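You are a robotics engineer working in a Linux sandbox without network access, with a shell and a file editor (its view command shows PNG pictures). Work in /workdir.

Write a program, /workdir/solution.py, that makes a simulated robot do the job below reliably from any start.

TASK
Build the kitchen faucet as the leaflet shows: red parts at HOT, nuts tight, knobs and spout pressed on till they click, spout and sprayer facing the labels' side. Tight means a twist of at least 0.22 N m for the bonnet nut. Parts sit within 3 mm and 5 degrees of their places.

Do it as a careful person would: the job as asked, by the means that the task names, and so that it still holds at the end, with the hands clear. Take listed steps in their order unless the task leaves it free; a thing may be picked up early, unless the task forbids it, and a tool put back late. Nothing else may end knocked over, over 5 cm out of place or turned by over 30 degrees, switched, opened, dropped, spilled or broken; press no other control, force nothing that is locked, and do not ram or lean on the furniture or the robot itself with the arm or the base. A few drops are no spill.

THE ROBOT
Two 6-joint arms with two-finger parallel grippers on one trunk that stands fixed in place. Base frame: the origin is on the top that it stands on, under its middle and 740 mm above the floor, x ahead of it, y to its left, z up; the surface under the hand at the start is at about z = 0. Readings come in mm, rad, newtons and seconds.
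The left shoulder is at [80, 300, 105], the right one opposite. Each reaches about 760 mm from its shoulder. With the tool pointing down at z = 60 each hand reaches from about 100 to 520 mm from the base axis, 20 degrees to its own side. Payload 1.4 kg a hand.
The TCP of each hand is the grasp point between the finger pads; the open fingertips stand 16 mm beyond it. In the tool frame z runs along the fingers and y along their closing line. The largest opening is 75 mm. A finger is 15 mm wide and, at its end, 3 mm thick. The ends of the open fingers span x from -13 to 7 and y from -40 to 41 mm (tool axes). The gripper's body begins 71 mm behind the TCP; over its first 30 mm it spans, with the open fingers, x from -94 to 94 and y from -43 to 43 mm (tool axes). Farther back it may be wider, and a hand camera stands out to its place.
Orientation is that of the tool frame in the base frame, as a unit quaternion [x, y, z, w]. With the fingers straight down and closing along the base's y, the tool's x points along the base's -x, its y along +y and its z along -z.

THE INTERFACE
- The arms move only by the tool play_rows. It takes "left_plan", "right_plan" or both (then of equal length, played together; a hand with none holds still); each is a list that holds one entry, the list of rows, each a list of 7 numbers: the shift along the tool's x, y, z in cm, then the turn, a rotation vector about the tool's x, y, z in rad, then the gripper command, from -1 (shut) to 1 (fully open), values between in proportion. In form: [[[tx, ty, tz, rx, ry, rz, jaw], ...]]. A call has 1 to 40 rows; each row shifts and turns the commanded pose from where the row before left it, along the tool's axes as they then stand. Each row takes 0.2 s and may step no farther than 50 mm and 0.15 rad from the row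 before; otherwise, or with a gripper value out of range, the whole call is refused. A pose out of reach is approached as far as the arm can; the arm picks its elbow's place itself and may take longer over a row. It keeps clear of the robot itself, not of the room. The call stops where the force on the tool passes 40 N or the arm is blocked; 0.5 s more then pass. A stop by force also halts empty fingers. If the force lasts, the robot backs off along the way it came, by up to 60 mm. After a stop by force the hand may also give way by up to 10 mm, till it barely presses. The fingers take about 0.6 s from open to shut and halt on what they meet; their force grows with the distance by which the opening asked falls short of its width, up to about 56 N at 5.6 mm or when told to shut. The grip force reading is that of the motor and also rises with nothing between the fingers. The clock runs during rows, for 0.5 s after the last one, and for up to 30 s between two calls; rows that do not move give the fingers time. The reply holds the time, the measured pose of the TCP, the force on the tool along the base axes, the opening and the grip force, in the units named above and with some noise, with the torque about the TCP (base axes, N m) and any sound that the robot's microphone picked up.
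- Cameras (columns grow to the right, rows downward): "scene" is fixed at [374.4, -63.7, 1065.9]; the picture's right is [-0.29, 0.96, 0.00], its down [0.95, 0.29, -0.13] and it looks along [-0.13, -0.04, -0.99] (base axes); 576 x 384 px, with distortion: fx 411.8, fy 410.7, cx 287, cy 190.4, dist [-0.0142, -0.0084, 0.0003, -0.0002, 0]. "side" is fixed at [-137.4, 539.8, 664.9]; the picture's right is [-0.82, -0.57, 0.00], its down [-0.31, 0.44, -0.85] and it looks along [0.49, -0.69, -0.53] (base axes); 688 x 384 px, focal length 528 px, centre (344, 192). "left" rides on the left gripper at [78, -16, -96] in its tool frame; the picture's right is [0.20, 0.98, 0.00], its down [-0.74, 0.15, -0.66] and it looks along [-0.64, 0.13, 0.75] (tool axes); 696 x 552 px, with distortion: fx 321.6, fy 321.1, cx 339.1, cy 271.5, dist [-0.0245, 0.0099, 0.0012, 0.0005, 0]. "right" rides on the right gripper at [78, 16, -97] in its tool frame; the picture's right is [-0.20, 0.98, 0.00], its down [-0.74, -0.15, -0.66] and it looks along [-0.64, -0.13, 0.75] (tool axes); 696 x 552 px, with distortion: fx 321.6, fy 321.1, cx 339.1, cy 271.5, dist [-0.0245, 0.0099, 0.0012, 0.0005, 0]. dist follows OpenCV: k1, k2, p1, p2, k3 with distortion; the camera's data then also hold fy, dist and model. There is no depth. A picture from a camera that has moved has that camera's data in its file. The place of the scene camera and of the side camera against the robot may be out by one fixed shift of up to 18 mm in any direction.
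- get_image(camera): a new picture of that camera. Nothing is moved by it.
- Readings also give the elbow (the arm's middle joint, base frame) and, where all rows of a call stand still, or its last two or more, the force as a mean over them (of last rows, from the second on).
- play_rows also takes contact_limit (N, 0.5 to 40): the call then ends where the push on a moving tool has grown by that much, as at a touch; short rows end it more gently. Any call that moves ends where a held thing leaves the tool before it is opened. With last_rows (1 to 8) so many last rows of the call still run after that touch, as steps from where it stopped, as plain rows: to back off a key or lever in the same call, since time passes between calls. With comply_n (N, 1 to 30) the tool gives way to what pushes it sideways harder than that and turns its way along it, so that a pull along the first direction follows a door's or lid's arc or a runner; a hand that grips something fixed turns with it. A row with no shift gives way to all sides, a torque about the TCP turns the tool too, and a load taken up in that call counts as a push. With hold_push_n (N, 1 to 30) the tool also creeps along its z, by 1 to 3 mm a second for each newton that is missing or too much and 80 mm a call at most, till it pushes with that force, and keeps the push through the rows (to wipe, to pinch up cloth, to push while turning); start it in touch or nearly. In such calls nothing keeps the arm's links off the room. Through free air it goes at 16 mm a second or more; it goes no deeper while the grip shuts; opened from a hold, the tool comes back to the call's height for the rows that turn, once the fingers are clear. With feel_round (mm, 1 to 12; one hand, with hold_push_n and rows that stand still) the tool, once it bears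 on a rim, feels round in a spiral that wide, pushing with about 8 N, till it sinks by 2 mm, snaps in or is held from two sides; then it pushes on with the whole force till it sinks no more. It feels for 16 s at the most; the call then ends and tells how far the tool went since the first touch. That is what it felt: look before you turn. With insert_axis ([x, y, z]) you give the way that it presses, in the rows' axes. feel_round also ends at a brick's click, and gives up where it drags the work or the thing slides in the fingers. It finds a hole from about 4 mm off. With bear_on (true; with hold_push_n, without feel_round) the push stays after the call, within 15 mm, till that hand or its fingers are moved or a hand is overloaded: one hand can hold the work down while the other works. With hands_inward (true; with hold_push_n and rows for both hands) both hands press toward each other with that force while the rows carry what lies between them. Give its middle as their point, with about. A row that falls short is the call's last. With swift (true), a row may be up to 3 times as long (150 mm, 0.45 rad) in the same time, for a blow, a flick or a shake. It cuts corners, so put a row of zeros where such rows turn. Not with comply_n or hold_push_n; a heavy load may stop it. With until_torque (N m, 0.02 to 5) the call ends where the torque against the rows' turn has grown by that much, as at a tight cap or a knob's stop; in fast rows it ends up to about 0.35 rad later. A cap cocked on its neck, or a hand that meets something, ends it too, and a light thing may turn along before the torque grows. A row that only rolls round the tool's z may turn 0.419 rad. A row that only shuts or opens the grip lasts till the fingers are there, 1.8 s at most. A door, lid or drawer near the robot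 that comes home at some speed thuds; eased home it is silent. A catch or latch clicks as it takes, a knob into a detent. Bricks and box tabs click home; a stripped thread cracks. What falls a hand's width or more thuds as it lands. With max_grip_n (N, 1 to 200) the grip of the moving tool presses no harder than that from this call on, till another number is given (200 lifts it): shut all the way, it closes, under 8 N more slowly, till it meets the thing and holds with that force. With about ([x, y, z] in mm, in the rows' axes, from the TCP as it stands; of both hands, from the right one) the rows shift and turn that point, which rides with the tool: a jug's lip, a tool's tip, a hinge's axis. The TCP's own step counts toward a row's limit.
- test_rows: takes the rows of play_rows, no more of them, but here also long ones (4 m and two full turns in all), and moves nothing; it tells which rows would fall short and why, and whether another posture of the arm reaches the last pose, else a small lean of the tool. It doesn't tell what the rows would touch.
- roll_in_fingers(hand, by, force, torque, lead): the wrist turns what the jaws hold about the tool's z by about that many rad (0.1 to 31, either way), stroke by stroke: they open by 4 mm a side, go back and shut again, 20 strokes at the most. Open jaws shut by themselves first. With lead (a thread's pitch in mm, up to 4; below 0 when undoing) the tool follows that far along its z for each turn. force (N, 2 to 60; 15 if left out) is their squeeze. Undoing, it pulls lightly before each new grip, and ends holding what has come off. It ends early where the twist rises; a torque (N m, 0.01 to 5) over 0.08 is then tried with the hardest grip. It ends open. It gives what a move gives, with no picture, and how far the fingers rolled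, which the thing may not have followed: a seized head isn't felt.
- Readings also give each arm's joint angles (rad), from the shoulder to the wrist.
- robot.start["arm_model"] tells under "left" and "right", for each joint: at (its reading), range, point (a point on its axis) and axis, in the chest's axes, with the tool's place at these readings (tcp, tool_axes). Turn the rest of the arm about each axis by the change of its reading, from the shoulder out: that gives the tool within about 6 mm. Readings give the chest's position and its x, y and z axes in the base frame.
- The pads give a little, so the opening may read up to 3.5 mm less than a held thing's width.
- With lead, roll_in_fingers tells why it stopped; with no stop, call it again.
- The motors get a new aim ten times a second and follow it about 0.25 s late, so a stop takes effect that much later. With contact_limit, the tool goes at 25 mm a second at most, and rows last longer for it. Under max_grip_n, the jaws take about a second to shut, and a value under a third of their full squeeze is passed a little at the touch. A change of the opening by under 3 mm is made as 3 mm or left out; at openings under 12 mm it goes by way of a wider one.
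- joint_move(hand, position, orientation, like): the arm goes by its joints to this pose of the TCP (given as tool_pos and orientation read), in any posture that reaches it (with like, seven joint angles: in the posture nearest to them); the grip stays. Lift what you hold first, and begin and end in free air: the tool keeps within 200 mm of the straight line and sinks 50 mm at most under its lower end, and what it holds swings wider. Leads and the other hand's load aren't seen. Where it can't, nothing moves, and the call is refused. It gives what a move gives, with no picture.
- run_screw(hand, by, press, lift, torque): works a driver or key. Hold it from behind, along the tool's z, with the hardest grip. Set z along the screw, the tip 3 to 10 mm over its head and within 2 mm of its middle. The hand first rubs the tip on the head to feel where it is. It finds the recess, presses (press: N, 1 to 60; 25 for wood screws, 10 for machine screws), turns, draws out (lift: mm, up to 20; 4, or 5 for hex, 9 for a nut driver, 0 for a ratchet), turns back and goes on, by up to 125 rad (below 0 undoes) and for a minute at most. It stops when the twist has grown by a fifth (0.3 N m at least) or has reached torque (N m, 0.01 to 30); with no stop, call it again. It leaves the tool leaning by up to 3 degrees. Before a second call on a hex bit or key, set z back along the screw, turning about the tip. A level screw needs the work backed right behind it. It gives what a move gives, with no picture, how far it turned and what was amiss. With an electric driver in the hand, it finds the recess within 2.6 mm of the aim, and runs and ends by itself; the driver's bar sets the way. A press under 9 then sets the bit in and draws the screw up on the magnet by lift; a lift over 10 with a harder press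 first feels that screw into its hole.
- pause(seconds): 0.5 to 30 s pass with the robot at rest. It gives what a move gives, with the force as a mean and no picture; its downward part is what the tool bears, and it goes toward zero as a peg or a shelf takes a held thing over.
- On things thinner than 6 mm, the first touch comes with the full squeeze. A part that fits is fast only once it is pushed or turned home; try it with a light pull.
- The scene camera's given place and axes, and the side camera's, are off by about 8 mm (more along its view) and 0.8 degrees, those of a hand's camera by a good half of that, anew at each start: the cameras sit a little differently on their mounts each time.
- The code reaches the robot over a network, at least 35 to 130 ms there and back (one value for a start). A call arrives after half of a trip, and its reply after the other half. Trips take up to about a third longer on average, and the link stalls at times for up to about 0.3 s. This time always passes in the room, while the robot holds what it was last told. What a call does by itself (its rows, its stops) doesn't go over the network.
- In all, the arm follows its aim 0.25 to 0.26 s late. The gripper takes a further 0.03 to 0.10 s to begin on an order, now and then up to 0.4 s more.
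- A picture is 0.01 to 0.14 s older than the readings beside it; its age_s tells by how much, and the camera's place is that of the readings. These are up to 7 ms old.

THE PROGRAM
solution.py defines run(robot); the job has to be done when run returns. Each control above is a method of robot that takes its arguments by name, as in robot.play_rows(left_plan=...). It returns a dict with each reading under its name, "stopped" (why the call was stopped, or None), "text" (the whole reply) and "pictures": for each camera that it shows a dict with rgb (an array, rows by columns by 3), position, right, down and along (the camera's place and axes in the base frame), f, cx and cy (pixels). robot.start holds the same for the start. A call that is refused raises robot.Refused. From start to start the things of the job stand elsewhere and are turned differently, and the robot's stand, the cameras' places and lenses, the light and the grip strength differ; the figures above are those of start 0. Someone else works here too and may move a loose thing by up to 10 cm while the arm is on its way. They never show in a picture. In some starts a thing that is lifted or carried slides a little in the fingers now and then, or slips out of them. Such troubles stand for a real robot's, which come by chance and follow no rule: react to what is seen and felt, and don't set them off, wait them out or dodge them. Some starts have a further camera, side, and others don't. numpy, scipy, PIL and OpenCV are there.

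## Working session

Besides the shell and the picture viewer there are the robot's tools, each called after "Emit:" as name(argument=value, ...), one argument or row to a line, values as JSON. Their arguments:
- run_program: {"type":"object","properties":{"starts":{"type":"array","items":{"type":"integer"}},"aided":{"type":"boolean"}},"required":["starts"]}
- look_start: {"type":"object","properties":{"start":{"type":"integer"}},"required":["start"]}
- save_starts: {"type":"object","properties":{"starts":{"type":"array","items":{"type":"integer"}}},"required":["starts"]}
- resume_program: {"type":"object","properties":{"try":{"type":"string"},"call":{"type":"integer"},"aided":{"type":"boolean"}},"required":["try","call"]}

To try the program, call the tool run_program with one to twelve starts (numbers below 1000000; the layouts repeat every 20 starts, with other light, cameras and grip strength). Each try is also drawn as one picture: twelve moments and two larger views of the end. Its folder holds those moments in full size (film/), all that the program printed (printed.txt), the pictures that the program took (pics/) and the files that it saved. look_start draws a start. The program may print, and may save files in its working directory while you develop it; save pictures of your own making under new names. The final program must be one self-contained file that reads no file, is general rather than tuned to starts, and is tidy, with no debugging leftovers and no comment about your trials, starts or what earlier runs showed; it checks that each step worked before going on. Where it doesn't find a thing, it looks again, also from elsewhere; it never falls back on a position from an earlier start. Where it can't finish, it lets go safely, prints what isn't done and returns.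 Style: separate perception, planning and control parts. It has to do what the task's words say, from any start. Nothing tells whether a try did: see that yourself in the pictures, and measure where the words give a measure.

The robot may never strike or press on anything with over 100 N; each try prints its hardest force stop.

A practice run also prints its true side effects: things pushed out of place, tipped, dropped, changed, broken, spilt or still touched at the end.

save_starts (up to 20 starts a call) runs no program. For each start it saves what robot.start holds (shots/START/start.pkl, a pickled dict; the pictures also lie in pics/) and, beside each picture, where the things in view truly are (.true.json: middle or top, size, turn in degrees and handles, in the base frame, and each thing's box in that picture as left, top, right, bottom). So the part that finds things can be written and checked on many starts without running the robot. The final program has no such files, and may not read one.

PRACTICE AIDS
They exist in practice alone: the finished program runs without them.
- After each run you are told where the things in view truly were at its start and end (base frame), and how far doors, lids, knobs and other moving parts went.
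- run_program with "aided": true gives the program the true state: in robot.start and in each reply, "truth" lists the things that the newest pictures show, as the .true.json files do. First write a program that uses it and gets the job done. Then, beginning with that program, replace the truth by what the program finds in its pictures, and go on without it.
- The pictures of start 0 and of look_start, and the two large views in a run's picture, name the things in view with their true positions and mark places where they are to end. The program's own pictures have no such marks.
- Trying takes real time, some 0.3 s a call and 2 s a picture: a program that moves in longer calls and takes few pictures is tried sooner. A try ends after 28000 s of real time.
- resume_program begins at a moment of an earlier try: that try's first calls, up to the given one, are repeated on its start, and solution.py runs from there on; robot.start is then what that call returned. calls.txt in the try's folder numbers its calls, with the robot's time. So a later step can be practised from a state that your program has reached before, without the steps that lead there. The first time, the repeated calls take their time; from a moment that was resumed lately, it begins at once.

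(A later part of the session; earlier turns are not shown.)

```bash
cd /workdir && cat src/70_job.py
```

```text
# ======================================================================================
# Control: looking, taking and setting down
# ======================================================================================

class Placing:
    """A held part and the pose on a parent that it is to reach."""

    def __init__(self, world, part, parent, goal):
        self.world, self.part, self.parent, self.goal = world, part, parent, goal

    def offset(self, unknowns=None):
        """Where the part is, seen from its goal."""
        return (inverse(self.world.frame(self.parent, unknowns) @ self.goal) @ self.world.frame(self.part, unknowns))[:3, 3]

    def tool(self, height, aside=np.zeros(3), turned=np.eye(4)):
        """The tool's pose that has the part so high over its goal."""
        return pose(aside + height * UP) @ self.world.frame(self.parent) @ self.goal @ turned @ inverse(self.world.seat(self.part))

    def search(self):
        """Places to try, beside the goal: a camera is least sure along its line of sight."""
        ahead = unit((self.world.frame(self.part) - self.world.camera(self.world.postures[self.part.parent]))[:3, 3] * [1, 1, 0])
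        pattern = np.array([(0, 0), (0, 0), (1, 0), (-1, 0), (0, 1), (0, -1), (2, 0), (-2, 0)])
        return 1.8 * pattern @ [ahead, np.cross(UP, ahead)]

    def entered(self):
        """Whether the part has come to rest in its seat. That, or a rest on the rim, says more about where it is."""
        offset, entry = self.offset(), self.part.entry
        if np.linalg.norm(offset[:2]) > 8:
            return False
        inside = offset[2] < max(entry - 6, entry / 2)
        if inside:
            self.world.belief.learn(lambda x: self.offset(x)[:2], np.zeros(2), 0.5)
        elif offset[2] < entry + 6:
            self.world.belief.learn(lambda x: self.offset(x)[2:], np.array([entry]), 0.5)
        return inside

    def rocking(self, size, rise=0.0):
        """Poses of the tool that rock the part about its axis and a little across it, rising by so much."""
        angles, reach = np.linspace(0, 2 * np.pi, 10 + 8 * size), np.linalg.norm(self.part.points[:, :2], axis=1).max()
        turns = size * np.c_[0.01 * np.sin(2 * angles), 0.01 * np.sin(3 * angles), 1.5 / reach * np.sin(angles)]
        heights = self.offset()[2] + np.linspace(0, rise, len(turns))
        return [self.tool(height, turned=spin(*vector)) for height, vector in zip(heights, turns)]


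class Handler:
    """Moves parts with whichever arm suits, one arm at a time."""
    HOLD_DOUBT = np.array([1.2, 0.5, 1.2, 1.2 * DEG, 2 * DEG, 1.5 * DEG])

    def __init__(self, robot, kit):
        self.world, self.kit = World(robot.start), kit
        self.arms = {hand: Arm(robot, self.world, hand) for hand in HANDS}
        self.finder, self.planner = Finder(self.world, kit), Planner(self.world)
        self.surveys, self.stale, self.seated, self.origins, self.holder_failed = 0, True, set(), {}, False

    def travel(self, arm, goal, opening=None):
        opening = arm.opening if opening is None else opening
        postures, rooms = zip(*Space(self.world, arm.hand).route(goal, max(arm.gap(), opening)))
        if min(rooms) < -6:
            raise Mishap("there is no free way")
        arm.opening = opening
        arm.follow(postures, [np.clip(15 + room, 15, 45) for room in rooms])

    def park(self, hand):
        if np.abs(self.world.joints(hand) - parked(hand)).max() > 0.1:
            self.travel(self.arms[hand], parked(hand), None if self.world.held_by(hand) else FULL_GAP)

    def use(self, hand):
        self.park(OTHER[hand])
        return self.arms[hand]

    def survey(self, part):
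        """Looks over the whole table with both hands' cameras, and closely at a part if that is in doubt."""
        views, first = [], self.surveys == 0
        for hand in sorted(HANDS, key=lambda hand: np.abs(self.world.joints(hand) - parked(hand)).max() < 0.1):
            arm, postures, pictures = self.arms[hand], survey_postures(hand, self.surveys), []
            if first:
                arm.follow(raised(hand, self.world.joints(hand), (80, 160, 230)))
            else:
                self.travel(arm, postures[0], FULL_GAP)
            for posture in postures:
                arm.follow([posture])
                pictures.append(arm.picture())
            if first:
                self.world.measure_mount(hand, pictures)
            views += [self.world.view(hand, picture) for picture in pictures]
        self.finder.take_stock(views)
        self.surveys, self.stale = self.surveys + 1, False
        if part in self.finder.doubted:
            self.inspect(part, views)

    def inspect(self, part, views):
        """Looks at a part that may have fallen from one side after another, until two searches agree."""
        world, finder, eyes = self.world, self.finder, []
        for _ in range(5):
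            frame = world.frame(part) if part in world.things else pose(finder.last[part][:3, 3] * [1, 1, 0])
            choice = self.planner.viewing(carry(frame, part.shape.middle), 70 + part.shape.radius, eyes)
            if not np.isfinite(choice.cost):
                break
            arm = self.use(choice.hand)
            self.travel(arm, arm.readings_for(choice.goal), FULL_GAP)
            finder.lose(part)
            views.append(self.watch(arm))
            eyes.append(views[-1].camera[:3, 3])
            found = finder.find(part, views)
            finder.map_clutter(views)
            if found and len(eyes) > 1 and part.lies_alike(frame, world.frame(part)):
                finder.doubted.remove(part)
                return
        raise Mishap(f"how the {part.name} lies is not clear")

    def watch(self, arm, focus=None):
        """Takes a picture and measures what is held, what is near the hand, and the thing of interest."""
        world, view, held = self.world, arm.look(), self.world.held_by(arm.hand)
        if held:
            self.check_hold(arm, view, held)
        for thing in sorted(world.things, key=lambda thing: (thing is not self.kit.body, thing.parent is None)):
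            near = thing.shape.distance(carry(inverse(world.frame(thing)), arm.pose()[None, :3, 3]), 200)[0] < 170
            if near and thing not in (held, focus) and world.sight(view, thing) > 0.2:
                loose = thing.parent is None and thing is not self.kit.body
                if loose:
                    world.belief.loosen(thing, doubt(1, 0, 0, 1))
                fit = world.measure(view, thing)
                self.stale |= loose and fit.share > 0.6 and fit.support < 0.35
        if focus:
            spreads = (doubt(0.3, 0.5, 0.3, 2), doubt(2, 4, 2, 10)) if focus.parent else (doubt(2, 0, 0, 2), doubt(12, 0.5, 0.5, 15))
            if not self.refit(view, focus, spreads) and focus not in self.seated and world.sight(view, focus) > 0.15:
                self.finder.doubted.add(focus)
                raise Mishap(f"the {focus.name} is not where it was")
        return view

    def refit(self, view, thing, spreads):
        """Measures a thing that may have moved; tells whether it was found."""
        found = self.world.follow(view, thing, spreads)
        keyed = thing in self.kit.keyed and (thing.parent in HANDS or thing.parent is None and upright(self.world.frame(thing)))
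        if found and keyed and self.world.better_yaw(view, thing):
            self.world.follow(view, thing, [spreads[0] + doubt(0, 0, 0, 3)])
        return found

    def check_hold(self, arm, view, part):
        """Measures how a part sits in the fingers: it may have slid, or swung about their closing line."""
        if not arm.holds(part):
            raise Mishap(f"the {part.name} has left the fingers")
        wide = self.HOLD_DOUBT * [4, 1, 4, 1, 3, 2]
        if not self.refit(view, part, (self.HOLD_DOUBT / 2, wide, wide * [2, 1, 2, 2, 1.5, 1.5])):
            hold = self.world.seat(part)
            frames = [spin(y=angle) @ hold for angle in np.arange(-48, 49, 12) * DEG]
            if not locate(self.world, part, [Guesses(frames, wide)], [view], Finder.LEAST, arm.hand):
                self.world.put(part, hold, self.HOLD_DOUBT, arm.hand)

    def over(self, arm, part, tool):
        """Postures that lead straight up from a pose of the tool until the fingers are clear of a part."""
        top = carry(self.world.frame(part), part.points)[:, 2].max()
        height = max(top + 18 - carry(tool, FINGER_TIP)[2], 30)
        return raised(arm.hand, arm.readings_for(tool), np.linspace(0, height, int(height / 30) + 2)[1:])

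    def reach(self, part, plan, place=None):
        """Brings the open jaws round a part as a plan chooses; the plan is made anew after each look from above."""
        def target():
            return (place() if place else self.world.frame(part)) @ choice.grip.tool @ shift(y=choice.grip.aside)

        def turn_from(tool):
            return np.linalg.norm(difference(target(), tool)[3:])

        choice = plan()
        for number in range(4):
            if not np.isfinite(choice.cost):
                break
            arm, self.planner.tried = self.use(choice.hand), (choice.hand, part, target())
            self.travel(arm, self.over(arm, part, target())[-1], part.opening)
            self.watch(arm, part)
            before, choice = target(), plan()
            if not np.isfinite(choice.cost) or choice.hand != arm.hand or (number < 2 and turn_from(before) > 35 * DEG):
                continue
            way, self.planner.tried = self.over(arm, part, target()), (choice.hand, part, target())
            self.travel(arm, way[-1])
            for joints in way[-2::-1]:
                arm.line(self.world.tool(Posture(arm.hand, joints)))
            hover, before = self.world.tool(Posture(arm.hand, way[0])) @ inverse(target()), target()
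            arm.settle(hover @ target(), 1.5)
            self.watch(arm, part)
            if turn_from(before) > 15 * DEG:
                choice = plan()
                continue
            arm.settle(hover @ target(), 1.2)
            if arm.feel_to(target()) > 5:
                raise Mishap(f"the fingers met something at the {part.name}")
            return arm, choice
        raise Mishap(f"no hand gets at the {part.name}")

    def close_on(self, arm, part, grip, force=200.0):
        arm.set_opening(0, force)
        if abs(arm.gap() - part.width - grip.wider) > 4:
            raise Mishap(f"the jaws missed the {part.name}")

    def take(self, part, plan):
        """Grips a part; from then on it rides with the hand."""
        arm, choice = self.reach(part, plan)
        self.close_on(arm, part, choice.grip)
        hold = inverse(arm.pose()) @ self.world.frame(part)
        self.world.put(part, shift(y=-(hold @ choice.grip.tool)[1, 3]) @ hold, self.HOLD_DOUBT, arm.hand)
        return arm, choice

    def lift(self, arm, part, parent):
        """Lifts a part that stood on a parent; from under an edge it is first drawn out. Tells whether it came."""
        way, hold = np.zeros(3) if parent else Space(self.world, arm.hand).way_out(part), self.world.seat(part)
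        stood = pose(way) @ self.world.frame(part)
        height = part.rise if upright(stood) and stood[2, 3] < 5 else max(part.rise, part.clear)
        if way.any() and not arm.drag(way):
            return False
        arm.borne = part.weight
        arm.line(shift(z=height) @ stood @ inverse(hold), 6.0)
        self.watch(arm)
        moved, tip = inverse(hold) @ self.world.seat(part), carry(inverse(hold), FINGER_TIP)
        slid = np.linalg.norm(carry(moved @ spin(z=-heading(moved)), tip) - tip) > 6
        if slid:
            arm.feel_to(stood @ inverse(hold))
        return not slid

    def draw_out(self, arm, part):
        """Rocks a part up out of its hole; the light holder comes along while it cants. Tells whether it came alone."""
        world, holder = self.world, self.kit.holder
        placing = Placing(world, part, None, pose(world.frame(part)[:3, 3]) @ spin(z=heading(world.frame(part))))
        stood, arm.borne = holder in world.things and world.frame(holder), part.weight
        if stood is not False:
            self.origins[part] = inverse(stood) @ placing.goal
        for size in (2, 3, 4):
            for rise in (8, 14):
                arm.trace(placing.rocking(size, rise))
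            arm.line(placing.tool(part.clear + 4), 6.0)
            view = self.watch(arm)
            if stood is False or not self.refit(view, holder, (doubt(3, 0.3, 0.3, 3), doubt(6, 18, 3, 6))):
                return True
            risen = carry(world.frame(holder), holder.points)[:, 2].min() > 6 or tilt(world.frame(holder)) > 6 * DEG
            if not risen:
                return True
            arm.feel_to(placing.tool(0))
            world.put(holder, stood, doubt(4, 0.1, 0.1, 4))
        return False

    def pick_up(self, part, goals):
        """Takes a part in a grip that suits some goals, and lifts it clear of where it stood."""
        parent = part.parent
        arm, _ = self.take(part, lambda: self.planner.carrying(part, goals))
        in_hole = not part.stands and tilt(self.world.frame(part)) < 40 * DEG
        if not (self.draw_out(arm, part) if in_hole else self.lift(arm, part, parent)):
            self.let_go(arm, part, self.world.frame(part))
            raise Mishap(f"the {part.name} is stuck, or slid in the fingers")
        return arm

    def set_down(self, arm, part, goals):
        """Lowers the held part into the handiest of some goals; gives its pose there."""
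        hold = self.world.seat(part)
        costs = self.planner.placing_costs(arm.hand, part, inverse(hold)[None], goals)[0]
        if not np.isfinite(costs).any():
            raise Mishap(f"the {part.name} can't be set down as it is held")
        goal, lean = np.unravel_index(costs.argmin(), costs.shape)
        placing = Placing(self.world, part, goals.parent, goals.frames[goal] @ inverse(hold) @ LEANS[lean] @ hold)
        self.travel(arm, raised(arm.hand, arm.readings_for(placing.tool(part.clear)), (0, 16))[-1])
        self.watch(arm)
        arm.line(placing.tool(part.clear if goals.parent else 10))
        if not (self.insert(arm, placing) if goals.parent else arm.feel_to(placing.tool(-2), 3.5) < 15):
            arm.line(placing.tool(part.clear))
            raise Mishap(f"the {part.name} does not go into its place")
        return self.world.frame(goals.parent) @ goals.frames[goal]

    def insert(self, arm, placing):
        """Lines a part up by sight and lowers it; where it lands on the rim it is lifted and tried again nearby."""
        hover = placing.part.entry + 6
        for number, aside in enumerate(placing.search()):
            arm.line(placing.tool(hover, aside))
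            for tolerance in (0.7,) if number else (1.5, 0.7):
                arm.settle(placing.tool(hover, aside), tolerance)
                self.watch(arm)
            arm.settle(placing.tool(hover, aside), 0.7)
            if np.linalg.norm(difference(arm.pose(), placing.tool(hover, aside)) * [1, 1, 0.3, 100, 100, 100]) > 8:
                break
            for size in range(4):
                if size:
                    arm.trace(placing.rocking(size), -5 * UP, until_torque=0.25)
                arm.feel_to(placing.tool(-2, aside * (size == 0)), 3.5)
                self.watch(arm)
                if not placing.entered():
                    break
                if placing.offset()[2] < 2.4:
                    return True
        return False

    def let_go(self, arm, part, frame, parent=None):
        """Leaves the held part where it should now be on a parent, and looks at it as the fingers draw clear."""
        arm.borne = 0.0
        arm.bear_down(0.0)
        self.world.put(part, frame, doubt(1, 1.5, 1, 3) if parent else doubt(2, 0.3, 0.3, 3), parent)
        arm.set_opening(max(part.parting, arm.gap() + 8))
        centres, radii = gripper_balls(arm.hand, round(arm.opening))
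        rising = inverse(self.world.frame(part)) @ np.array([shift(z=height) for height in range(10, 90, 8)]) @ arm.pose()
        if not part.stands and (part.shape.distance(carry(rising, centres), 40) - radii).min() < 0:
            arm.line(arm.pose() @ shift(z=-35), 10.0)
        way = self.over(arm, part, arm.pose())
        for number, joints in enumerate(way):
            arm.line(self.world.tool(Posture(arm.hand, joints)), 10.0)
            if number == 0:
                self.watch(arm, part)

    def put_away(self, arm, part):
        """Gives the held part a safe place: a free hole of the holder if it needs one, or a free spot of the table."""
        holes, self.holder_failed = [] if part.stands or self.holder_failed else self.finder.holes(), True
        goals = self.planner.holder_places(part, self.kit.holder, holes, self.origins) if holes else self.planner.resting_places(part)
        frame = self.set_down(arm, part, goals)
        self.holder_failed = False
        if not upright(frame):
            self.finder.doubted.add(part)
        self.let_go(arm, part, frame)

    def back_off(self, arm):
        """After a mishap: opens an empty hand a little, and lifts it straight out of wherever it is."""
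        arm.borne = 0.0
        arm.bear_down(0.0)
        if arm.opening == 0:
            arm.set_opening(min(arm.gap() + 12, FULL_GAP))
        for joints in raised(arm.hand, self.world.joints(arm.hand), (20, 45)) if arm.pose()[2, 3] < 280 else ():
            arm.line(self.world.tool(Posture(arm.hand, joints)), 10.0)


def swung(axis, tool, angle, pace):
    """Poses that turn a tool about the z of a frame, by at most pace rad each."""
    angles = np.linspace(0, angle, int(np.ceil(abs(angle) / pace)) + 1)[1:]
    return [axis @ spin(z=yaw) @ inverse(axis) @ tool for yaw in angles]


# ======================================================================================
# The job
# ======================================================================================

class Builder(Handler):
    """Goes through the leaflet's steps, checking each, and trying it again where it failed."""
    SNUG, TIGHT, TRIES = 0.15, 0.45, 8

    def __init__(self, robot):
        super().__init__(robot, Kit())
        self.depths = {}

    def offset(self, part):
        """How far a part is off its seat: across and up in mm, leaning and turned in rad."""
        error = inverse(self.world.frame(self.kit.body) @ part.seat) @ self.world.frame(part)
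        yaw = wrap(heading(error), part.symmetry) if part.symmetry else 0.0
        return np.linalg.norm(error[:2, 3]), error[2, 3] + self.depths.get(part, 0.0), tilt(error), yaw

    def home(self, part):
        """The pose on the body that a part has if it sits right, turned as it is now."""
        yaw = heading(inverse(self.world.frame(self.kit.body)) @ self.world.frame(part))
        return part.seat @ shift(z=-self.depths.get(part, 0.0)) @ spin(z=yaw)

    def leave(self, arm, part):
        """Lets go of a part on its seat and checks that it sits right; from then on it serves as a landmark."""
        self.let_go(arm, part, self.home(part), self.kit.body)
        across, up, lean, _ = self.offset(part)
        if across > 3 or abs(up) > 3.5 or lean > 5 * DEG:
            raise Mishap(f"the {part.name} does not sit right")
        self.world.put(part, self.home(part), doubt(0.4, 1, 0.5, 1.5), self.kit.body)
        self.seated.add(part)

    def seat(self, part):
        """Brings a part onto its seat; by way of the table if no hand can do that at once."""
        if part in self.depths:
            return
        goals = Goals(self.kit.body, part.seat @ part.turns)
        if not part.stands:
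            goals = Goals(self.kit.body, part.seat @ ALL_TURNS, (YAWS > 0) + 0.3 * np.abs(wrap(YAWS)))
        self.relay(part, goals)
        arm = self.pick_up(part, goals)
        arm.snapped = False
        self.set_down(arm, part, goals)
        if arm.snapped:
            self.depths[part] = self.kit.SNAP_TRAVEL
        self.leave(arm, part)

    def relay(self, part, goals):
        """Moves a part, or turns it over, on the table where that eases its way to the goals."""
        for _ in range(3):
            direct, fallen = self.planner.carrying(part, goals).cost, not upright(self.world.frame(part))
            if direct < 5:
                return
            stopovers = self.planner.stopovers(part, goals)
            if not len(stopovers.frames) or self.planner.carrying(part, stopovers).cost + 1 >= direct:
                return
            arm = self.pick_up(part, stopovers)
            self.let_go(arm, part, self.set_down(arm, part, stopovers))
            if not fallen:
                return
            self.finder.doubted.add(part)
            self.survey(part)

    def face(self, part):
        """Swivels a seated part until it faces the labels' side: closely at first, as it is stiff once pressed on."""
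        for limit in np.linspace(4 if part in self.depths else 1, 4, 9) * DEG:
            if abs(self.offset(part)[3]) < limit:
                return
            arm, choice = self.take(part, lambda: self.planner.turning(part, self.world.frame(part), -self.offset(part)[3]))
            arm.trace(swung(self.world.frame(part), arm.pose(), choice.goal, 0.08))
            self.leave(arm, part)
        raise Mishap(f"the {part.name} does not face the labels' side")

    def tighten(self, nut):
        """Screws a nut down, stroke by stroke: quickly in a light grip until it is snug, then slowly in a hard one."""
        def axis():
            return self.world.frame(self.kit.body) @ nut.seat @ shift(z=1.5 - self.kit.NUT_TRAVEL)

        def go_back():
            arm.bear_down(0.0)
            arm.set_opening(nut.opening)
            turned = wrap(heading(inverse(axis()) @ arm.pose() @ inverse(start) @ axis()) - choice.goal / 2) + choice.goal / 2
            arm.trace(swung(axis(), start, turned, 0.13)[-2::-1] + [start])
            return abs(turned)

        self.world.belief.loosen(nut, doubt(0, 2, 0, 0))
        arm, choice = self.reach(nut, lambda: self.planner.turning(nut, axis(), -210 * DEG), axis)
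        start, total, tight = axis() @ choice.grip.tool, 0.0, False
        while total < 12 * np.pi and not tight:
            self.close_on(arm, nut, choice.grip, 25.0)
            snug = not arm.trace(swung(axis(), start, choice.goal, 0.11), -1.5 * UP, until_torque=self.SNUG)
            total += max(go_back(), 0.5)
            if snug:
                self.close_on(arm, nut, choice.grip)
                tight = not arm.trace(swung(axis(), start, max(choice.goal, -0.9), 0.025), -1.5 * UP, until_torque=self.TIGHT)
                total += go_back()
        self.depths[nut] = self.kit.NUT_TRAVEL
        self.leave(arm, nut)
        if not tight:
            raise Mishap("a bonnet nut does not get tight")

    def press(self, part):
        """Presses a seated part down, harder and harder, until it clicks."""
        if part in self.depths:
            return
        arm, _ = self.take(part, lambda: self.planner.pressing(part))
        arm.snapped, start = False, arm.pose()
        for lift in (0, 6):
            if lift and not arm.snapped:
                arm.line(shift(z=lift) @ start, 3.0, 8 * UP)
                arm.line(start, 3.0)
            for push in np.linspace(0, PRESS, 6)[1:]:
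                if not arm.snapped:
                    arm.bear_down(push)
            arm.bear_down(0.0)
        if arm.snapped:
            self.depths[part] = self.kit.SNAP_TRAVEL
        self.leave(arm, part)
        if part not in self.depths:
            raise Mishap(f"the {part.name} does not click")

    def steps(self):
        kit = self.kit
        return ([(self.seat, part) for part in (kit.plate, *kit.cartridges)]
                + [(step, nut) for nut in kit.nuts for step in (self.seat, self.tighten)]
                + [(step, part) for part in kit.knobs for step in (self.seat, self.press)]
                + [(self.seat, kit.ring), (self.seat, kit.spout), (self.face, kit.spout), (self.press, kit.spout),
                   (self.face, kit.spout), (self.seat, kit.sprayer), (self.face, kit.sprayer)])

    def recover(self):
        """Frees the hands after a mishap, without dropping what they hold."""
        for arm in self.arms.values():
            part = self.world.held_by(arm.hand)
            if part and part in self.seated:
                self.let_go(arm, part, self.home(part), self.kit.body)
            elif part and arm.holds(part):
                self.put_away(arm, part)
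            else:
                if part:
                    self.finder.lose(part)
                    self.finder.doubted.add(part)
                self.stale |= arm.pose()[2, 3] < 280
                self.back_off(arm)

    def attempt(self, step, part):
        """Does one step; after a mishap it frees the hands, looks round anew if need be, and tries again."""
        for number in range(self.TRIES):
            try:
                if number:
                    self.recover()
                if self.stale or part not in self.world.things or part in self.finder.doubted:
                    self.survey(part)
                for thing in (self.kit.body, part):
                    if thing not in self.world.things:
                        self.stale = True
                        raise Mishap(f"the {thing.name} is not to be seen")
                step(part)
                self.planner.shunned, self.planner.tried = [], None
                return True
            except TROUBLES as trouble:
                print(f"{step.__name__} {part.name}: {trouble}")
                self.planner.shun()
        return False

    def clear_away(self):
        """Frees the hands and parks them."""
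        for _ in range(self.TRIES):
            try:
                if any(self.world.held_by(hand) for hand in HANDS):
                    self.recover()
                for hand in HANDS:
                    self.park(hand)
                return
            except TROUBLES as trouble:
                print(f"parking: {trouble}")

    def build(self):
        steps = self.steps()
        while steps and self.attempt(*steps[0]):
            steps.pop(0)
        self.clear_away()
        print("Not done: " + ", ".join(f"{step.__name__} {part.name}" for step, part in steps) if steps else "The faucet is built.")


def run(robot):
    Builder(robot).build()
```

```bash
cd /workdir && cat src/45_parts.py src/60_arm.py; cat dev/replay.py; cat dev/dbg.py
```

```text
# ======================================================================================
# Planning: what the leaflet asks of each part, and how it can be held
# ======================================================================================

YAWS = np.arange(0, 360, 15) * DEG
PITCHES = np.array([-15, 0, 10, 20, 30, 38, 46]) * DEG
BOTH_WAYS = np.array([0.0, np.pi])
PRESS = 32.0
ALL_TURNS = np.array([spin(z=yaw) for yaw in YAWS])
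LEANS = np.array([spin(y=angle * DEG) for angle in (0, -9, 9)])

Grip = namedtuple("Grip", "tool aside cost fitting wider", defaults=(0.0, 0.0))


class Grips:
    """Ways to hold a part, each with a cost for either hand, and a further one for fitting the part while held so."""

    def __init__(self, grips):
        self.each, self.tools = grips, np.reshape([grip.tool for grip in grips], (-1, 4, 4))
        self.approaches = np.reshape([grip.tool @ shift(y=grip.aside) for grip in grips], (-1, 4, 4))
        self.costs, self.fitting = (dict(zip(HANDS, np.reshape([np.broadcast_to(grip[k], 2) for grip in grips], (-1, 2)).T))
                                    for k in (2, 3))


def lean_cost(pitch):
    """A load or a push straight down bends the wrist least when the tool leans by 10 degrees."""
    return 0.35 * ((pitch - 10 * DEG) / (25 * DEG)) ** 2


def level_grips(place, depth, yaws=YAWS, aside=0.0, cost=0.0, pitches=PITCHES):
    """Grips that close level, and reach by a depth past a place on a part. The open jaws come down a little aside."""
    found = []
    for pitch in pitches:
        rise = max(0.0, depth * (np.cos(pitch) - 1) + FINGER_TIP[0] * abs(np.sin(pitch)))
        found += [Grip(pose(place + rise * UP, aim(yaw, pitch)) @ shift(z=depth - FINGER_TIP[2]), aside, cost + lean_cost(pitch))
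                  for yaw in yaws]
    return found


def varied(grips, yaws, pitches):
    """The grips, each turned by so many degrees about the part's axis, and about the line between the fingertips."""
    changes = [(spin(z=yaw), pose(FINGER_TIP) @ spin(y=pitch) @ pose(-FINGER_TIP)) for yaw, pitch in lattice([yaws, pitches]) * DEG]
    return [grip._replace(tool=about_part @ grip.tool @ about_tips) for grip in grips for about_part, about_tips in changes]


def plate_grips():
    return [grip for y in np.arange(-75, 76, 25) for aside, height in ((0, 14), (-7.5, 19), (7.5, 19))
            for grip in level_grips(np.array([0, y, height]), 9, BOTH_WAYS + np.pi / 2, aside, (y / 60) ** 2 + abs(aside) / 8)]


def cartridge_grips():
    """The hand's camera tells a cartridge's yaw best when the lugs stick out to both sides."""
    return [grip for yaw in YAWS for grip in level_grips(42 * UP, 9, [yaw], cost=np.sin(yaw) ** 2)]


def leaning_grips(place, axis, depth, cost):
    """Grips across a round bar that lies in the x-z plane, with the tool leaning out of that plane."""
    found = []
    for pitch, yaw in lattice([np.arange(10, 55, 10) * DEG, [yaw for yaw in YAWS[::2] if abs(np.sin(yaw)) > 0.1]]):
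        z = aim(yaw, pitch)[:, 2]
        across = np.cross(z, axis)
        for y in (unit(across), -unit(across)) if np.linalg.norm(across) > 0.4 else ():
            tool = pose(place, np.c_[np.cross(y, z), y, z]) @ shift(z=depth - FINGER_TIP[2])
            found.append(Grip(tool, 0.0, cost + lean_cost(pitch)))
    return found


def grips_all_round(bar, depths, steepest, step):
    """Grips across the z axis of a frame on a part, from all sides, and up to so many degrees from along that axis."""
    pitches = np.arange(-steepest, steepest + 1, step) * DEG
    return [Grip(bar @ grip.tool, 0.0, 0.5 + 0.2 * (max(depths) - depth))
            for depth in depths for grip in level_grips(np.zeros(3), depth, pitches=pitches)]


def clean_grips(shape, width, grips, up=UP):
    """Those of the grips that touch the shape with the pads alone, and that the open jaws can come down to."""
    tools, fine = np.reshape([grip.tool for grip in grips], (-1, 4, 4)), True
    for hand in HANDS:
        for gap, height, least in ((2, 0, -0.3), (22, 0, 5), (22, 15, 5), (22, 30, 5)):
            centres, radii = gripper_balls(hand, width + gap)
            fine = fine & ((shape.distance(carry(pose(height * up) @ tools, centres), 40) - radii).min(1) > least)
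    return [grip for grip, keep in zip(grips, fine) if keep]


def unseen(shape, width, tool):
    """For each hand, the share of a held shape's lower end that its camera can't see."""
    shares = []
    for hand in HANDS:
        camera, (centres, radii) = tool @ CAMERA_MOUNT[hand], gripper_balls(hand, width)
        eye = camera[:3, 3]
        points = lattice([(0, 0), (0,), (0, 15, 30, 45)]) + np.repeat([[-14], [14]], 4, 0) * unit(np.cross(UP, eye))
        local, rays = carry(inverse(camera), points), carry(inverse(tool), np.linspace(points, eye, 60)[:45])
        behind = (np.linalg.norm(rays[:, :, None] - centres, axis=3) < radii + 2).any((0, 2))
        outside = np.any(np.abs(local[:, :2]) > local[:, 2:] * [1.0, 0.8], 1)
        shares.append(np.mean(behind | outside | shape.hides(points, eye, 0.5)))
    return np.array(shares)


def spout_grips():
    found = []
    for angle in np.arange(15, 100, 15) * DEG:
        place, axis = arc_point(angle), np.array([-np.sin(angle), 0, np.cos(angle)])
        found += level_grips(place, 14, BOTH_WAYS, cost=0.4 * angle) + leaning_grips(place, axis, 14, 0.4 * angle + 0.3)
    return [grip._replace(cost=grip.cost + 2 * unseen(SPOUT, 18, grip.tool)) for grip in clean_grips(SPOUT, 18, found)]


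def sprayer_grips():
    on_head = leaning_grips(carry(SPRAYER_HEAD, -15 * UP), SPRAYER_HEAD[:3, 2], 9, 1.5)
    return level_grips(95 * UP, 12, BOTH_WAYS) + clean_grips(SPRAYER, 32, on_head)


Falls = namedtuple("Falls", "rests bars depths steepest step")
Bar = namedtuple("Bar", "frame wider", defaults=(0.0,))


def round_falls(height, depths, top):
    """A round part may land any way up; it is held at a height, or as far from its top."""
    return Falls(ANY_WAY_UP, [Bar(shift(z=height)), Bar(shift(z=top - height) @ spin(x=np.pi))], depths, 90, 6)


CARTRIDGE_FALLS = Falls([ON_SIDE], [Bar(shift(z=43)), Bar(shift(z=10), wider=7.6)], (3, 6), 132, 6)
SPRAYER_FALLS = Falls(FLAT, [Bar(shift(z=46)), Bar(SPRAYER_HEAD @ shift(z=-23) @ spin(x=np.pi), wider=3.0)], (6, 10), 132, 6)
SPOUT_FALLS = Falls(FLAT, [Bar(shift(z=70)), Bar(shift(z=95)),
                           *[Bar(pose(arc_point(angle)) @ spin(y=-angle)) for angle in np.arange(0, 2.2, 0.5)]], (6, 12), 130, 10)


class Part(Thing):
    """A loose thing with a seat on the body. The fit is close from entry mm above the seat; a skirt reaches lower."""
    SIZE_DOUBT = 0.01

    def __init__(self, name, shape, symmetry, seat, entry, width, newtons, grips, falls, stands=True, skirt=0.0):
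        super().__init__(name, shape, symmetry)
        self.seat, self.entry, self.width, self.weight, self.stands = seat, entry, width, newtons, stands
        self.grips, self.falls, self.clear = Grips(grips), falls, entry + skirt + 8
        self.rests, self.most_tilt = (falls.rests, np.pi) if falls else ((), 50 * DEG)
        self.leans = LEANS if falls and stands else LEANS[:1]
        self.finer_grips = Grips(varied(grips, (-5, 0, 5) if falls and stands else (0,), (-5, 0, 5)))
        self.opening, self.parting = min(width + 22, FULL_GAP), width + 10
        self.rise = 20.0 if stands else self.clear
        self.turns = ALL_TURNS[::round(symmetry / YAWS[1]) or 1]

    def alike(self, frames, rest):
        """The poses, and all that rest in the same way but for a turn about the part's axis."""
        return (frames[:, None] @ (ALL_TURNS if rest == ON_SIDE else self.turns)).reshape(-1, 4, 4)

    def grips_at(self, frame):
        """The usual grips while the part is upright; else those on its bars that come from above."""
        if upright(frame) or not self.falls:
            return self.grips
        up, found = frame[2, :3], []
        for bar, wider in self.falls.bars:
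            grips = [grip for grip in grips_all_round(bar, *self.falls[2:])
                     if up @ grip.tool[:3, 2] < -np.cos(55 * DEG) and abs(up @ grip.tool[:3, 1]) < 0.5]
            found += [grip._replace(fitting=np.inf if wider else self.fitting(grip.tool), wider=wider)
                      for grip in clean_grips(self.shape, round(self.width + wider), grips, up)]
        return Grips(found)

    def fitting(self, tool):
        """How hard the part is to fit in a grip: the tool should be steep, and its camera see the part's lower end.
        Held from the side, a flat part may swing in the fingers unnoticed, and a keyed one may be turned out of reach."""
        lean = np.arccos(np.clip(-tool[2, 2], -1, 1))
        if lean > 80 * DEG:
            return np.inf
        if not self.stands:
            return lean_cost(lean) + 3 * unseen(self.shape, round(self.width), tool)
        awkward = lean > 50 * DEG and (self.symmetry > 0 or self.shape.box[1][2] < self.width / 2)
        return lean_cost(lean) + 2 * (tool[2, 0] > 0.35) + 6 * awkward


class Kit:
    """All the things of the job, with the parts in the leaflet's order."""
    NUT_TRAVEL, SNAP_TRAVEL = 5.7, 2.0

    def __init__(self):
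        self.body, self.holder = Thing("body", BODY), Thing("holder", HOLDER, np.pi)
        self.plate = Part("deck plate", PLATE, np.pi, shift(z=44.7), 11.0, 53.5, 1.3, plate_grips(), None, skirt=22.3)
        self.cartridges = [Part(f"{colour} cartridge", cartridge(colour), np.pi, shift(y=y, z=52.7), 25.3, 11.5, 0.3,
                                cartridge_grips(), CARTRIDGE_FALLS) for colour, y in VALVE_Y.items()]
        self.nuts = [Part("bonnet nut", NUT, 0, shift(y=y, z=76.5), 20.5, 33.6, 0.6, level_grips(7 * UP, 4),
                          round_falls(7, [4], 11.5), skirt=9.0) for y in VALVE_Y.values()]
        self.knobs = [Part(f"{colour} knob", knob(colour), 0, shift(y=y, z=90.0), 16.0, 45.6, 0.5, level_grips(18 * UP, 10),
                           round_falls(18, [10], 35.5)) for colour, y in VALVE_Y.items()]
        self.ring = Part("spout ring", RING, 0, shift(z=70.0), 8.0, 42.2, 0.3, level_grips(7.5 * UP, 4.5),
                         round_falls(7.5, [4.5], 14.6))
        self.spout = Part("spout", SPOUT, 2 * np.pi, shift(z=55.5), 22.5, 18.2, 1.5, spout_grips(), SPOUT_FALLS, stands=False)
        self.sprayer = Part("side sprayer", SPRAYER, 2 * np.pi, shift(y=GUIDE_Y, z=29.6), 28.4, 29.0, 1.0,
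                            sprayer_grips(), SPRAYER_FALLS, stands=False)
        self.keyed = [*self.cartridges, self.sprayer]
        self.parts = [self.plate, *self.cartridges, *self.nuts, *self.knobs, self.ring, self.spout, self.sprayer]


# ======================================================================================
# Control: one arm
# ======================================================================================

NO_FORCE = np.zeros(3)


class Mishap(Exception):
    """A step did not go as it should."""


TROUBLES = (Mishap, ArithmeticError, LookupError, ValueError)


def between(start, end, stride):
    """Poses on the straight way to the end, a row apart."""
    change = difference(end, start)
    count = int(np.ceil(max(np.linalg.norm(change[:3]) / stride, np.linalg.norm(change[3:]) / 0.14, 1e-6)))
    return [nudged(start, change * (k + 1) / count) for k in range(count)]


class Arm:
    """Turns true poses into rows, allowing for the joints' softness and friction, and keeps the world up to date."""
    WIGGLE = np.outer([16, -13, 10, -7, 4, -2, 0], [1, 1, -1, 1, 1, 1]) * 1e-3
    DRAG = np.array([3, 6, 8, 7, 4, 3]) * 1e-3
    TOUCH = 7.0

    def __init__(self, robot, world, hand):
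        self.robot, self.world, self.hand = robot, world, hand
        self.command, self.opening, self.reply = self.reading(), FULL_GAP, robot.start
        self.trim, self.borne, self.snapped, self.adrift = np.zeros(6), 0.0, False, True

    def reading(self):
        return tool_pose(self.hand, self.world.joints(self.hand))

    def pose(self):
        return self.world.frame(self.hand)

    def gap(self):
        return self.world.gaps[self.hand]

    def holds(self, part):
        return self.opening == 0 and -6 < self.gap() - part.width < 10

    def biased(self, joints, force=NO_FORCE):
        """The angles to ask for, so that the joints rest at these, bearing the load and pressing it with a force."""
        load = self.world.held_by(self.hand)
        seat, middle = (self.world.seat(load), load.shape.middle) if load else (np.eye(4), np.zeros(3))
        return (joints + self.trim + give(self.hand, joints, self.borne * UP, carry(seat, middle))
                + give(self.hand, joints, force, seat[:3, 3]))

    def miss(self, target):
        return self.readings_for(target) - self.world.joints(self.hand)

    def readings_for(self, targets):
        joints = self.world.readings_for(self.hand, targets)
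        if not np.isfinite(joints).all():
            raise Mishap("a pose is out of reach")
        return joints

    def aims(self, joints):
        """The poses to command for one or many sets of joint angles."""
        return tool_pose(self.hand, np.clip(joints, JOINT_LOW + 0.002, JOINT_HIGH - 0.002))

    def call(self, control, **arguments):
        try:
            self.reply = control(**arguments)
        except self.robot.Refused as refusal:
            raise Mishap(f"a move was refused: {refusal}") from refusal
        self.world.read(self.reply)
        self.snapped |= "snap" in self.reply["text"]
        self.adrift = self.adrift or bool(self.reply["stopped"]) or "out of reach" in self.reply["text"]
        return self.reply["text"]

    def play(self, poses, **options):
        """Sends commanded poses as rows. Tells whether they ran to the end, and not into a limit that was asked for."""
        jaw = float(np.clip(2 * self.opening / FULL_GAP - 1, -1, 1))
        poses = [step for a, b in zip([self.command, *poses], poses) for step in between(a, b, 48.0)]
        for first in range(0, len(poses), 40):
            way = [self.command] + poses[first:first + 40]
            steps = [inverse(a) @ b for a, b in zip(way, way[1:])]
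            rows = [[*map(float, step[:3, 3] / 10), *map(float, turn_vector(step[:3, :3])), jaw] for step in steps]
            text = self.call(self.robot.play_rows, **{self.hand + "_plan": [rows]}, **options)
            self.command = way[-1]
            if "on the row's line" in text:
                passed = [p for a, b in zip(way, way[1:]) for p in between(a, b, 0.25)]
                self.command = min(passed, key=lambda p: np.linalg.norm((p - self.reading())[:3, 3]))
            elif self.reply["stopped"]:
                self.command = self.reading()
            if self.reply["stopped"]:
                if "asked" not in text:
                    raise Mishap(self.reply["stopped"])
                return False
        return True

    def anchor(self):
        """After a stop of either arm the commanded pose is known only roughly; a joint move to the spot sets it anew."""
        if self.adrift:
            here, self.adrift = self.aims(self.biased(self.world.joints(self.hand))), False
            self.call(self.robot.joint_move, hand=self.hand, position=here[:3, 3].tolist(),
                      orientation=Rotation.from_matrix(here[:3, :3]).as_quat().tolist(),
                      like=list(self.reply[self.hand + "_joint angles"]))
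            self.command = here

    def follow(self, postures, strides=None):
        """Goes through postures by the joints, starting and ending each leg gently."""
        self.trim = np.zeros(6)
        self.anchor()
        ends, poses = [joints_for(self.hand, self.command)] + [self.biased(joints) for joints in postures], []
        for start, end, stride in zip(ends, ends[1:], strides or [45.0] * len(postures)):
            fine = tool_pose(self.hand, np.linspace(start, end, 21))
            steps = np.array([difference(b, a) for a, b in zip(fine, fine[1:])])
            rows = 20 * np.max([np.linalg.norm(steps[:, :3], axis=1), 320 * np.linalg.norm(steps[:, 3:], axis=1)]) / stride
            paces = np.cumsum([0.5] + [1.0] * max(0, int(np.ceil(rows - 0.75))) + [0.25])
            poses += list(self.aims(start + np.outer(paces / paces[-1], end - start)))
        self.play(poses)
        self.adrift |= np.allclose(postures[-1], parked(self.hand))

    def trace(self, targets, force=NO_FORCE, **options):
        """Goes through true poses, a row each, leading the joints against their friction."""
        joints = self.readings_for(np.array(targets))
        moves = joints - np.vstack([self.world.joints(self.hand), joints[:-1]])
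        leads = self.DRAG * np.clip(moves * min(len(joints), 5) / 0.02, -1, 1)
        return self.play(list(self.aims(self.biased(joints, force) + leads)), **options)

    def line(self, target, stride=15.0, force=NO_FORCE, **options):
        return self.trace(between(self.pose(), target, stride), force, **options)

    def drag(self, way):
        """Slides the held thing over the table; tells whether it came. Under an edge it jams unless the wrist is led."""
        target = pose(way) @ self.pose()
        for pull in (0, 4, 6, 9, 13):
            self.line(target, 4.0, pull * unit(way))
            self.bear_down(0.0)
            if (target - self.pose())[:3, 3] @ unit(way) < 4:
                return True
        return False

    def feel_to(self, target, slack=2.5):
        """Goes straight toward a true pose until something is in the way; gives the distance that is left."""
        left, arrived = np.inf, False
        while True:
            if arrived:
                farther = self.aims(joints_for(self.hand, self.command) + 0.8 * self.miss(target))
                self.play(between(self.command, farther, 8.0), contact_limit=self.TOUCH)
            else:
                arrived = self.line(target, 8.0, contact_limit=self.TOUCH)
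            before, left = left, np.linalg.norm((self.pose() - target)[:3, 3])
            if left < slack or before - left < 1:
                return left

    def settle(self, target, tolerance=1.0):
        """Comes to rest at a true pose in free air. A fading wiggle frees the joints from their friction."""
        for number in range(3):
            self.anchor()
            if np.linalg.norm(difference(self.pose(), target) * [1, 1, 0.4, 50, 50, 50]) < tolerance:
                break
            self.play(list(self.aims(self.biased(self.readings_for(target)) + self.WIGGLE)))
            miss = self.miss(target)
            if number == 0 and np.abs(miss).max() > 0.012:
                self.adrift = True
            else:
                self.trim = np.clip(self.trim + 0.8 * miss - 0.5 * np.clip(miss, -0.004, 0.004), -0.012, 0.012)

    def bear_down(self, push):
        """Stays where it is and pushes straight down; with no push, it takes the strain off the joints."""
        self.trim = np.zeros(6)
        self.play(between(self.command, self.aims(self.biased(self.world.joints(self.hand), -push * UP)), 8.0))

    def set_opening(self, opening, force=200.0):
        self.opening = opening
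        self.play([self.command], max_grip_n=force)
        if opening:
            self.anchor()

    def picture(self):
        return self.robot.get_image(camera=self.hand)["pictures"][self.hand]

    def look(self):
        return self.world.view(self.hand, self.picture())
"""offline: a checkpoint's Builder with the survey pictures taken between two calls"""
import sys;sys.path[:0]=['/workdir/dev','/workdir/tmp']
from fallen import *
import json,pp
def builder(run,ck): return rebuild(pickle.load(open(f'/workdir/runs/{run}/ck{ck:02d}.pkl','rb'))[2])
def views_of(B,run,a,b):
    W=B.world;V=[]
    for f in dict.fromkeys(pp.pic(run,n) for n in range(a,b+1)):
        if f==pp.pic(run,a-1): continue
        p=json.load(open(f[:-3]+'json'));p['rgb']=cv2.imread(f)[...,::-1];h='left' if 'left' in f else 'right'
        for g in HANDS: W.postures[g]=Posture(g,parked(g));W.gaps[g]=75.
        V.append(W.view(h,p))
    for g in HANDS: W.postures[g]=Posture(g,parked(g))
    return V
def show(B,t):
    W=B.world
    return f'{t.name} {np.round(W.middle(t))} tilt {tilt(W.frame(t))/DEG:.0f}' if t in W.things else t.name+' none'
"""dev instrumentation of lib"""
from hx import *
import traceback,sys
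LOG=open('log.txt','w');CUR={}
def log(*a): print(f"[{CUR['R'].n} {CUR['R'].last['clock']:.0f}s]",*a,file=LOG,flush=True)
def f1(v): return '['+' '.join('%.1f'%x for x in v)+']'
def pitch_of(T): return round(np.arccos(-T[2,2])/DEG)
class Rec2(Rec):
    def __getattr__(s,name):
        if name.startswith('__') or name=='r': raise AttributeError(name)
        def f(**k):
            r=getattr(s.r,name)(**k);s.n+=1
            if r.get('truth'): s.truth=r['truth']
            if name!='get_image':
                s.last=r;e=extra(r)
                if e: log('  >>',' | '.join(e)[:260])
            return r
        return f
def wrap_(cls,name,after=None,before=None):
    o=getattr(cls,name)
    def f(s,*a,**k):
        b=before(s,*a,**k) if before else None
        r=o(s,*a,**k)
        if after: after(s,r,b,*a,**k)
        return r
    setattr(cls,name,f)
FITS=[]
def m_before(W,v,t,*a,**k): return inverse(W.frame(v.posture.hand))@W.frame(t)
def m_after(W,r,b,v,t,*a,**k):
    F=inverse(W.frame(v.posture.hand))@W.frame(t);d=difference(F,b);FITS.append((t,f'{t.name} {r.support:.2f}/{r.share:.1f} {np.linalg.norm(d[:3]):.1f}mm {np.linalg.norm(d[3:])/DEG:.1f}d'))
wrap_(World,'measure',m_after,m_before)
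_watch=Handler.watch
def watch(s,arm,focus=None):
    FITS.clear();look=arm.look;got=[]
    arm.look=lambda:(got.append(look()),got[0])[1]
    try: return _watch(s,arm,focus)
    finally:
        del arm.look
        log('   see',arm.hand[0],'; '.join(x for _,x in FITS))
        if got: overlay(s.world,got[0],[t for t in dict.fromkeys(t for t,_ in FITS) if t in s.world.things],'o%04d.jpg'%CUR['R'].n)
Handler.watch=watch
def stock(s,r,b,views):
    log('stock',' | '.join(f'{t.name} {f1(s.world.frame(t)[:2,3])} {heading(s.world.frame(t))/DEG:.0f}' for t in s.world.things if t.parent is None))
    miss=[t.name for t in [s.kit.body,s.kit.holder]+s.kit.parts if t not in s.world.things]
    if miss: log('MISSING',miss)
wrap_(Finder,'take_stock',stock)
MER=[]
wrap_(Finder,'find',lambda s,r,b,t,*a:log('  find',t.name,round(r,2),*([f1(s.world.middle(t)),'tilt %.0f'%(tilt(s.world.frame(t))/DEG)] if r else []),'%.0fs'%(time.time()-b)) if r<.5 or t in s.doubted else None,lambda *a:time.time())
wrap_(Planner,'carrying',lambda s,r,b,part,g:log('  plan',part.name,'->',getattr(g.parent,'name','table'),r.hand,'%.1f'%r.cost,'%.0fs'%(time.time()-b)) if r.cost>5 or not upright(s.world.frame(part)) else None,lambda *a:time.time())
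wrap_(Handler,'set_down',lambda s,r,b,arm,part,g:log('  down',part.name,f1(r[:3,3]),'tilt %.0f'%(tilt(r)/DEG),'is %.0f'%(tilt(s.world.frame(part))/DEG),'pitch',pitch_of(arm.pose())))
def reached(s,r,b,part,plan,place=None):
    arm,c=r;T=(place() if place else s.world.frame(part))@c.grip.tool@shift(y=c.grip.aside);log(' reached',part.name,arm.hand,'cost %.1f'%c.cost,'pitch',pitch_of(T),'head %.0f'%(wrap(heading(T)+np.pi)/DEG),'lean %.0f'%(np.arctan2(-c.grip.tool[2,0],-c.grip.tool[2,2])/DEG),f1(c.grip.tool[:3,3]),'goal',c.goal,'miss',f1(difference(arm.pose(),T)[:3]))
wrap_(Handler,'reach',reached)
wrap_(Handler,'close_on',lambda s,r,b,arm,part,*a:log('  gap',arm.gap(),arm.reply[arm.hand+'_finger_force']))
def felt(a,r,b,T,*x,**k):
    d=difference(a.pose(),T);log('  felt',f1(d[:3]),f1(d[3:]/DEG),'F',a.reply[a.hand+'_force'])
wrap_(Arm,'feel_to',felt)
def settled(a,r,b,T,*x):
    if CUR['R'].n>b: d=difference(a.pose(),T);log('  settled x%d'%(CUR['R'].n-b),f1(d[:3]),f1(d[3:]/DEG))
wrap_(Arm,'settle',settled,lambda *a:CUR['R'].n)
wrap_(Arm,'bear_down',lambda a,r,b,p:log('  bear %.0f'%p,'moved',f1(difference(a.pose(),b)[:3]),f1(difference(a.pose(),b)[3:]/DEG),'F',a.reply[a.hand+'_force'],'T',a.reply[a.hand+'_wrist_torque']),lambda a,p:a.pose())
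_lg=Handler.let_go
def let_go(s,arm,part,*a):
    _lg(s,arm,part,*a)
    if part.parent: log(' left',part.name,f1(np.array(s.offset(part))/[1,1,DEG,DEG]))
Handler.let_go=let_go
def _print(*a):
    if sys.exc_info()[0] not in (None,Mishap): log('!! BUG',traceback.format_exc()[-900:])
    log('!!',*a);SAID.append(' '.join(map(str,a))[:110])
SAID=[];wrap_(Handler,'draw_out',lambda s,r,b,arm,part:log('  drawn',r,'holder',f1(difference(s.world.frame(s.kit.holder),b)/[1,1,1,DEG,DEG,DEG]),arm.reply[arm.hand+'_force']),lambda s,*a:s.world.frame(s.kit.holder))
lib.print=_print
def routed(s,r,b,goal,gap):
    who=[];q=s.world.joints(s.hand);names=['stand']+[t.name for t in s.world.things if t.parent not in HANDS]+['table','other arm','own arm','maybe','clutter']
    for node,room in r:
        if room<5:
            k,p,l=s.rooms(np.linspace(q,node,14),gap,s.world.held_by(s.hand));m=np.vstack([k,p*0+40,l+15])[:,1:-1];i=np.unravel_index(m.argmin(),m.shape);who.append('%s@%d'%(names[i[0]],i[1]))
        q=node
    log('  route' if not who else '  tight',s.hand[0],[round(float(x[1])) for x in r],*who)
wrap_(Space,'route',routed)
wrap_(Space,'way_out',lambda s,r,b,*a:log('  way_out',f1(r)) if r.any() else None)
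wrap_(Placing,'entered',lambda s,r,b:log('  entered' if r else '  RIM',s.part.name,f1(b),'->',f1(s.offset())),lambda s:s.offset())
def truth_of(name):
    return [t for t in (CUR['R'].truth or []) if t['name']==name]
def traced(a,r,b,T,push=0,**k):
    if 'until_torque' in k: log('  stroke',len(T),'rows ->',r,'turned %.1f'%(difference(a.pose(),b)[5]/DEG),'F',a.reply[a.hand+'_force'],'T',a.reply[a.hand+'_wrist_torque'],'gap',a.gap())
wrap_(Arm,'trace',traced,lambda a,*x,**k:a.pose())
LAG=open('lag.pkl','wb')
def played(a,r,b,poses,**k):
    h=a.hand;pickle.dump(dict(n=CUR['R'].n,hand=h,q0=b[0],c0=b[1],q=a.world.joints(h).copy(),c=joints_for(h,a.command),way=joints_for(h,np.array(poses)),trim=a.trim.copy(),borne=a.borne,k=k,ok=r,F=a.reply[h+'_force'],T=a.reply[h+'_wrist_torque'],by=sys._getframe(2).f_code.co_name,held=getattr(a.world.held_by(h),'name',None)),LAG);LAG.flush()
import sys
wrap_(Arm,'play',played,lambda a,*x,**k:(a.world.joints(a.hand).copy(),joints_for(a.hand,a.command)))
def checkpoint(B,i):
    R=CUR['R'];B.planner.shunned=[]
    for a in B.arms.values(): a.robot=None
    pickle.dump((R.n,i,B),open(f'ck{i:02d}.pkl','wb'))
    for a in B.arms.values(): a.robot=R
DROPS=set()
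_sd=Handler.set_down
def leaky(B,arm,part,goals):
    """practice: let the part go early on its way, once"""
    if part in DROPS:
        DROPS.discard(part);R=CUR['R']
        class Leak:
            Refused=R.Refused
            def joint_move(s,**a): return R.joint_move(**a)
            def play_rows(s,**a):
                rows=a[arm.hand+'_plan'][0];n=int(CUR['rng'].integers(0,max(1,min(10,len(rows)-3))));arm.robot=R
                arm.opening=min(part.width+9,75);log('DROP',part.name,'row',n,'of',len(rows));del rows[n+3:]
                for r in rows[n:]: r[6]=2*arm.opening/75-1
                arm.call(R.play_rows,**a);arm.adrift=True;arm.anchor();arm.set_opening(0);raise Mishap('practice drop')
        arm.robot=Leak()
    return _sd(B,arm,part,goals)
Handler.set_down=leaky
def drive(robot,ck=None,stop=99,drops=(),only=None,seed=0,later=None):
    i0=0
    if ck:
        from fallen import rebuild
        n,i0,B=pickle.load(open(ck,'rb'));R=CUR['R']=Rec2(robot,n);B=rebuild(B)
        for a in B.arms.values(): a.robot=R
        if later:
            R.n=later;B.world.read(robot.start);B.stale=True;B.finder.doubted.add(B.steps()[i0][1])
            for a in B.arms.values():
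                a.command,a.adrift,a.reply,a.opening,a.trim=a.reading(),True,robot.start,max(a.gap(),10),np.zeros(6)
    else: R=CUR['R']=Rec2(robot);B=Builder(R)
    CUR['rng']=np.random.default_rng(seed+int(os.getcwd().split('start')[-1].split('_')[0]));steps=B.steps();failed=[]
    DROPS.update(steps[i][1] for i in drops)
    try:
        for i,(step,part) in list(enumerate(steps))[i0:stop]:
            if only and i not in only or any(abs(part.seat[1,3]-steps[j][1].seat[1,3])<1 and (j>0 and j!=11) for j in failed): continue
            checkpoint(B,i);log('STEP',i,step.__name__,part.name)
            if not B.attempt(step,part):
                failed.append(i)
                if not drops: break
                B.clear_away()
        B.clear_away();print(f'FAILED at {failed}' if failed else 'DONE','surveys',B.surveys,'|',' | '.join(x for x in SAID if 'practice' not in x and 'not where it was' not in x)[:420])
    except Exception as e:
        log(traceback.format_exc()[-1500:]);print('CRASH',repr(e),' | '.join(SAID)[:500])
    return B
```

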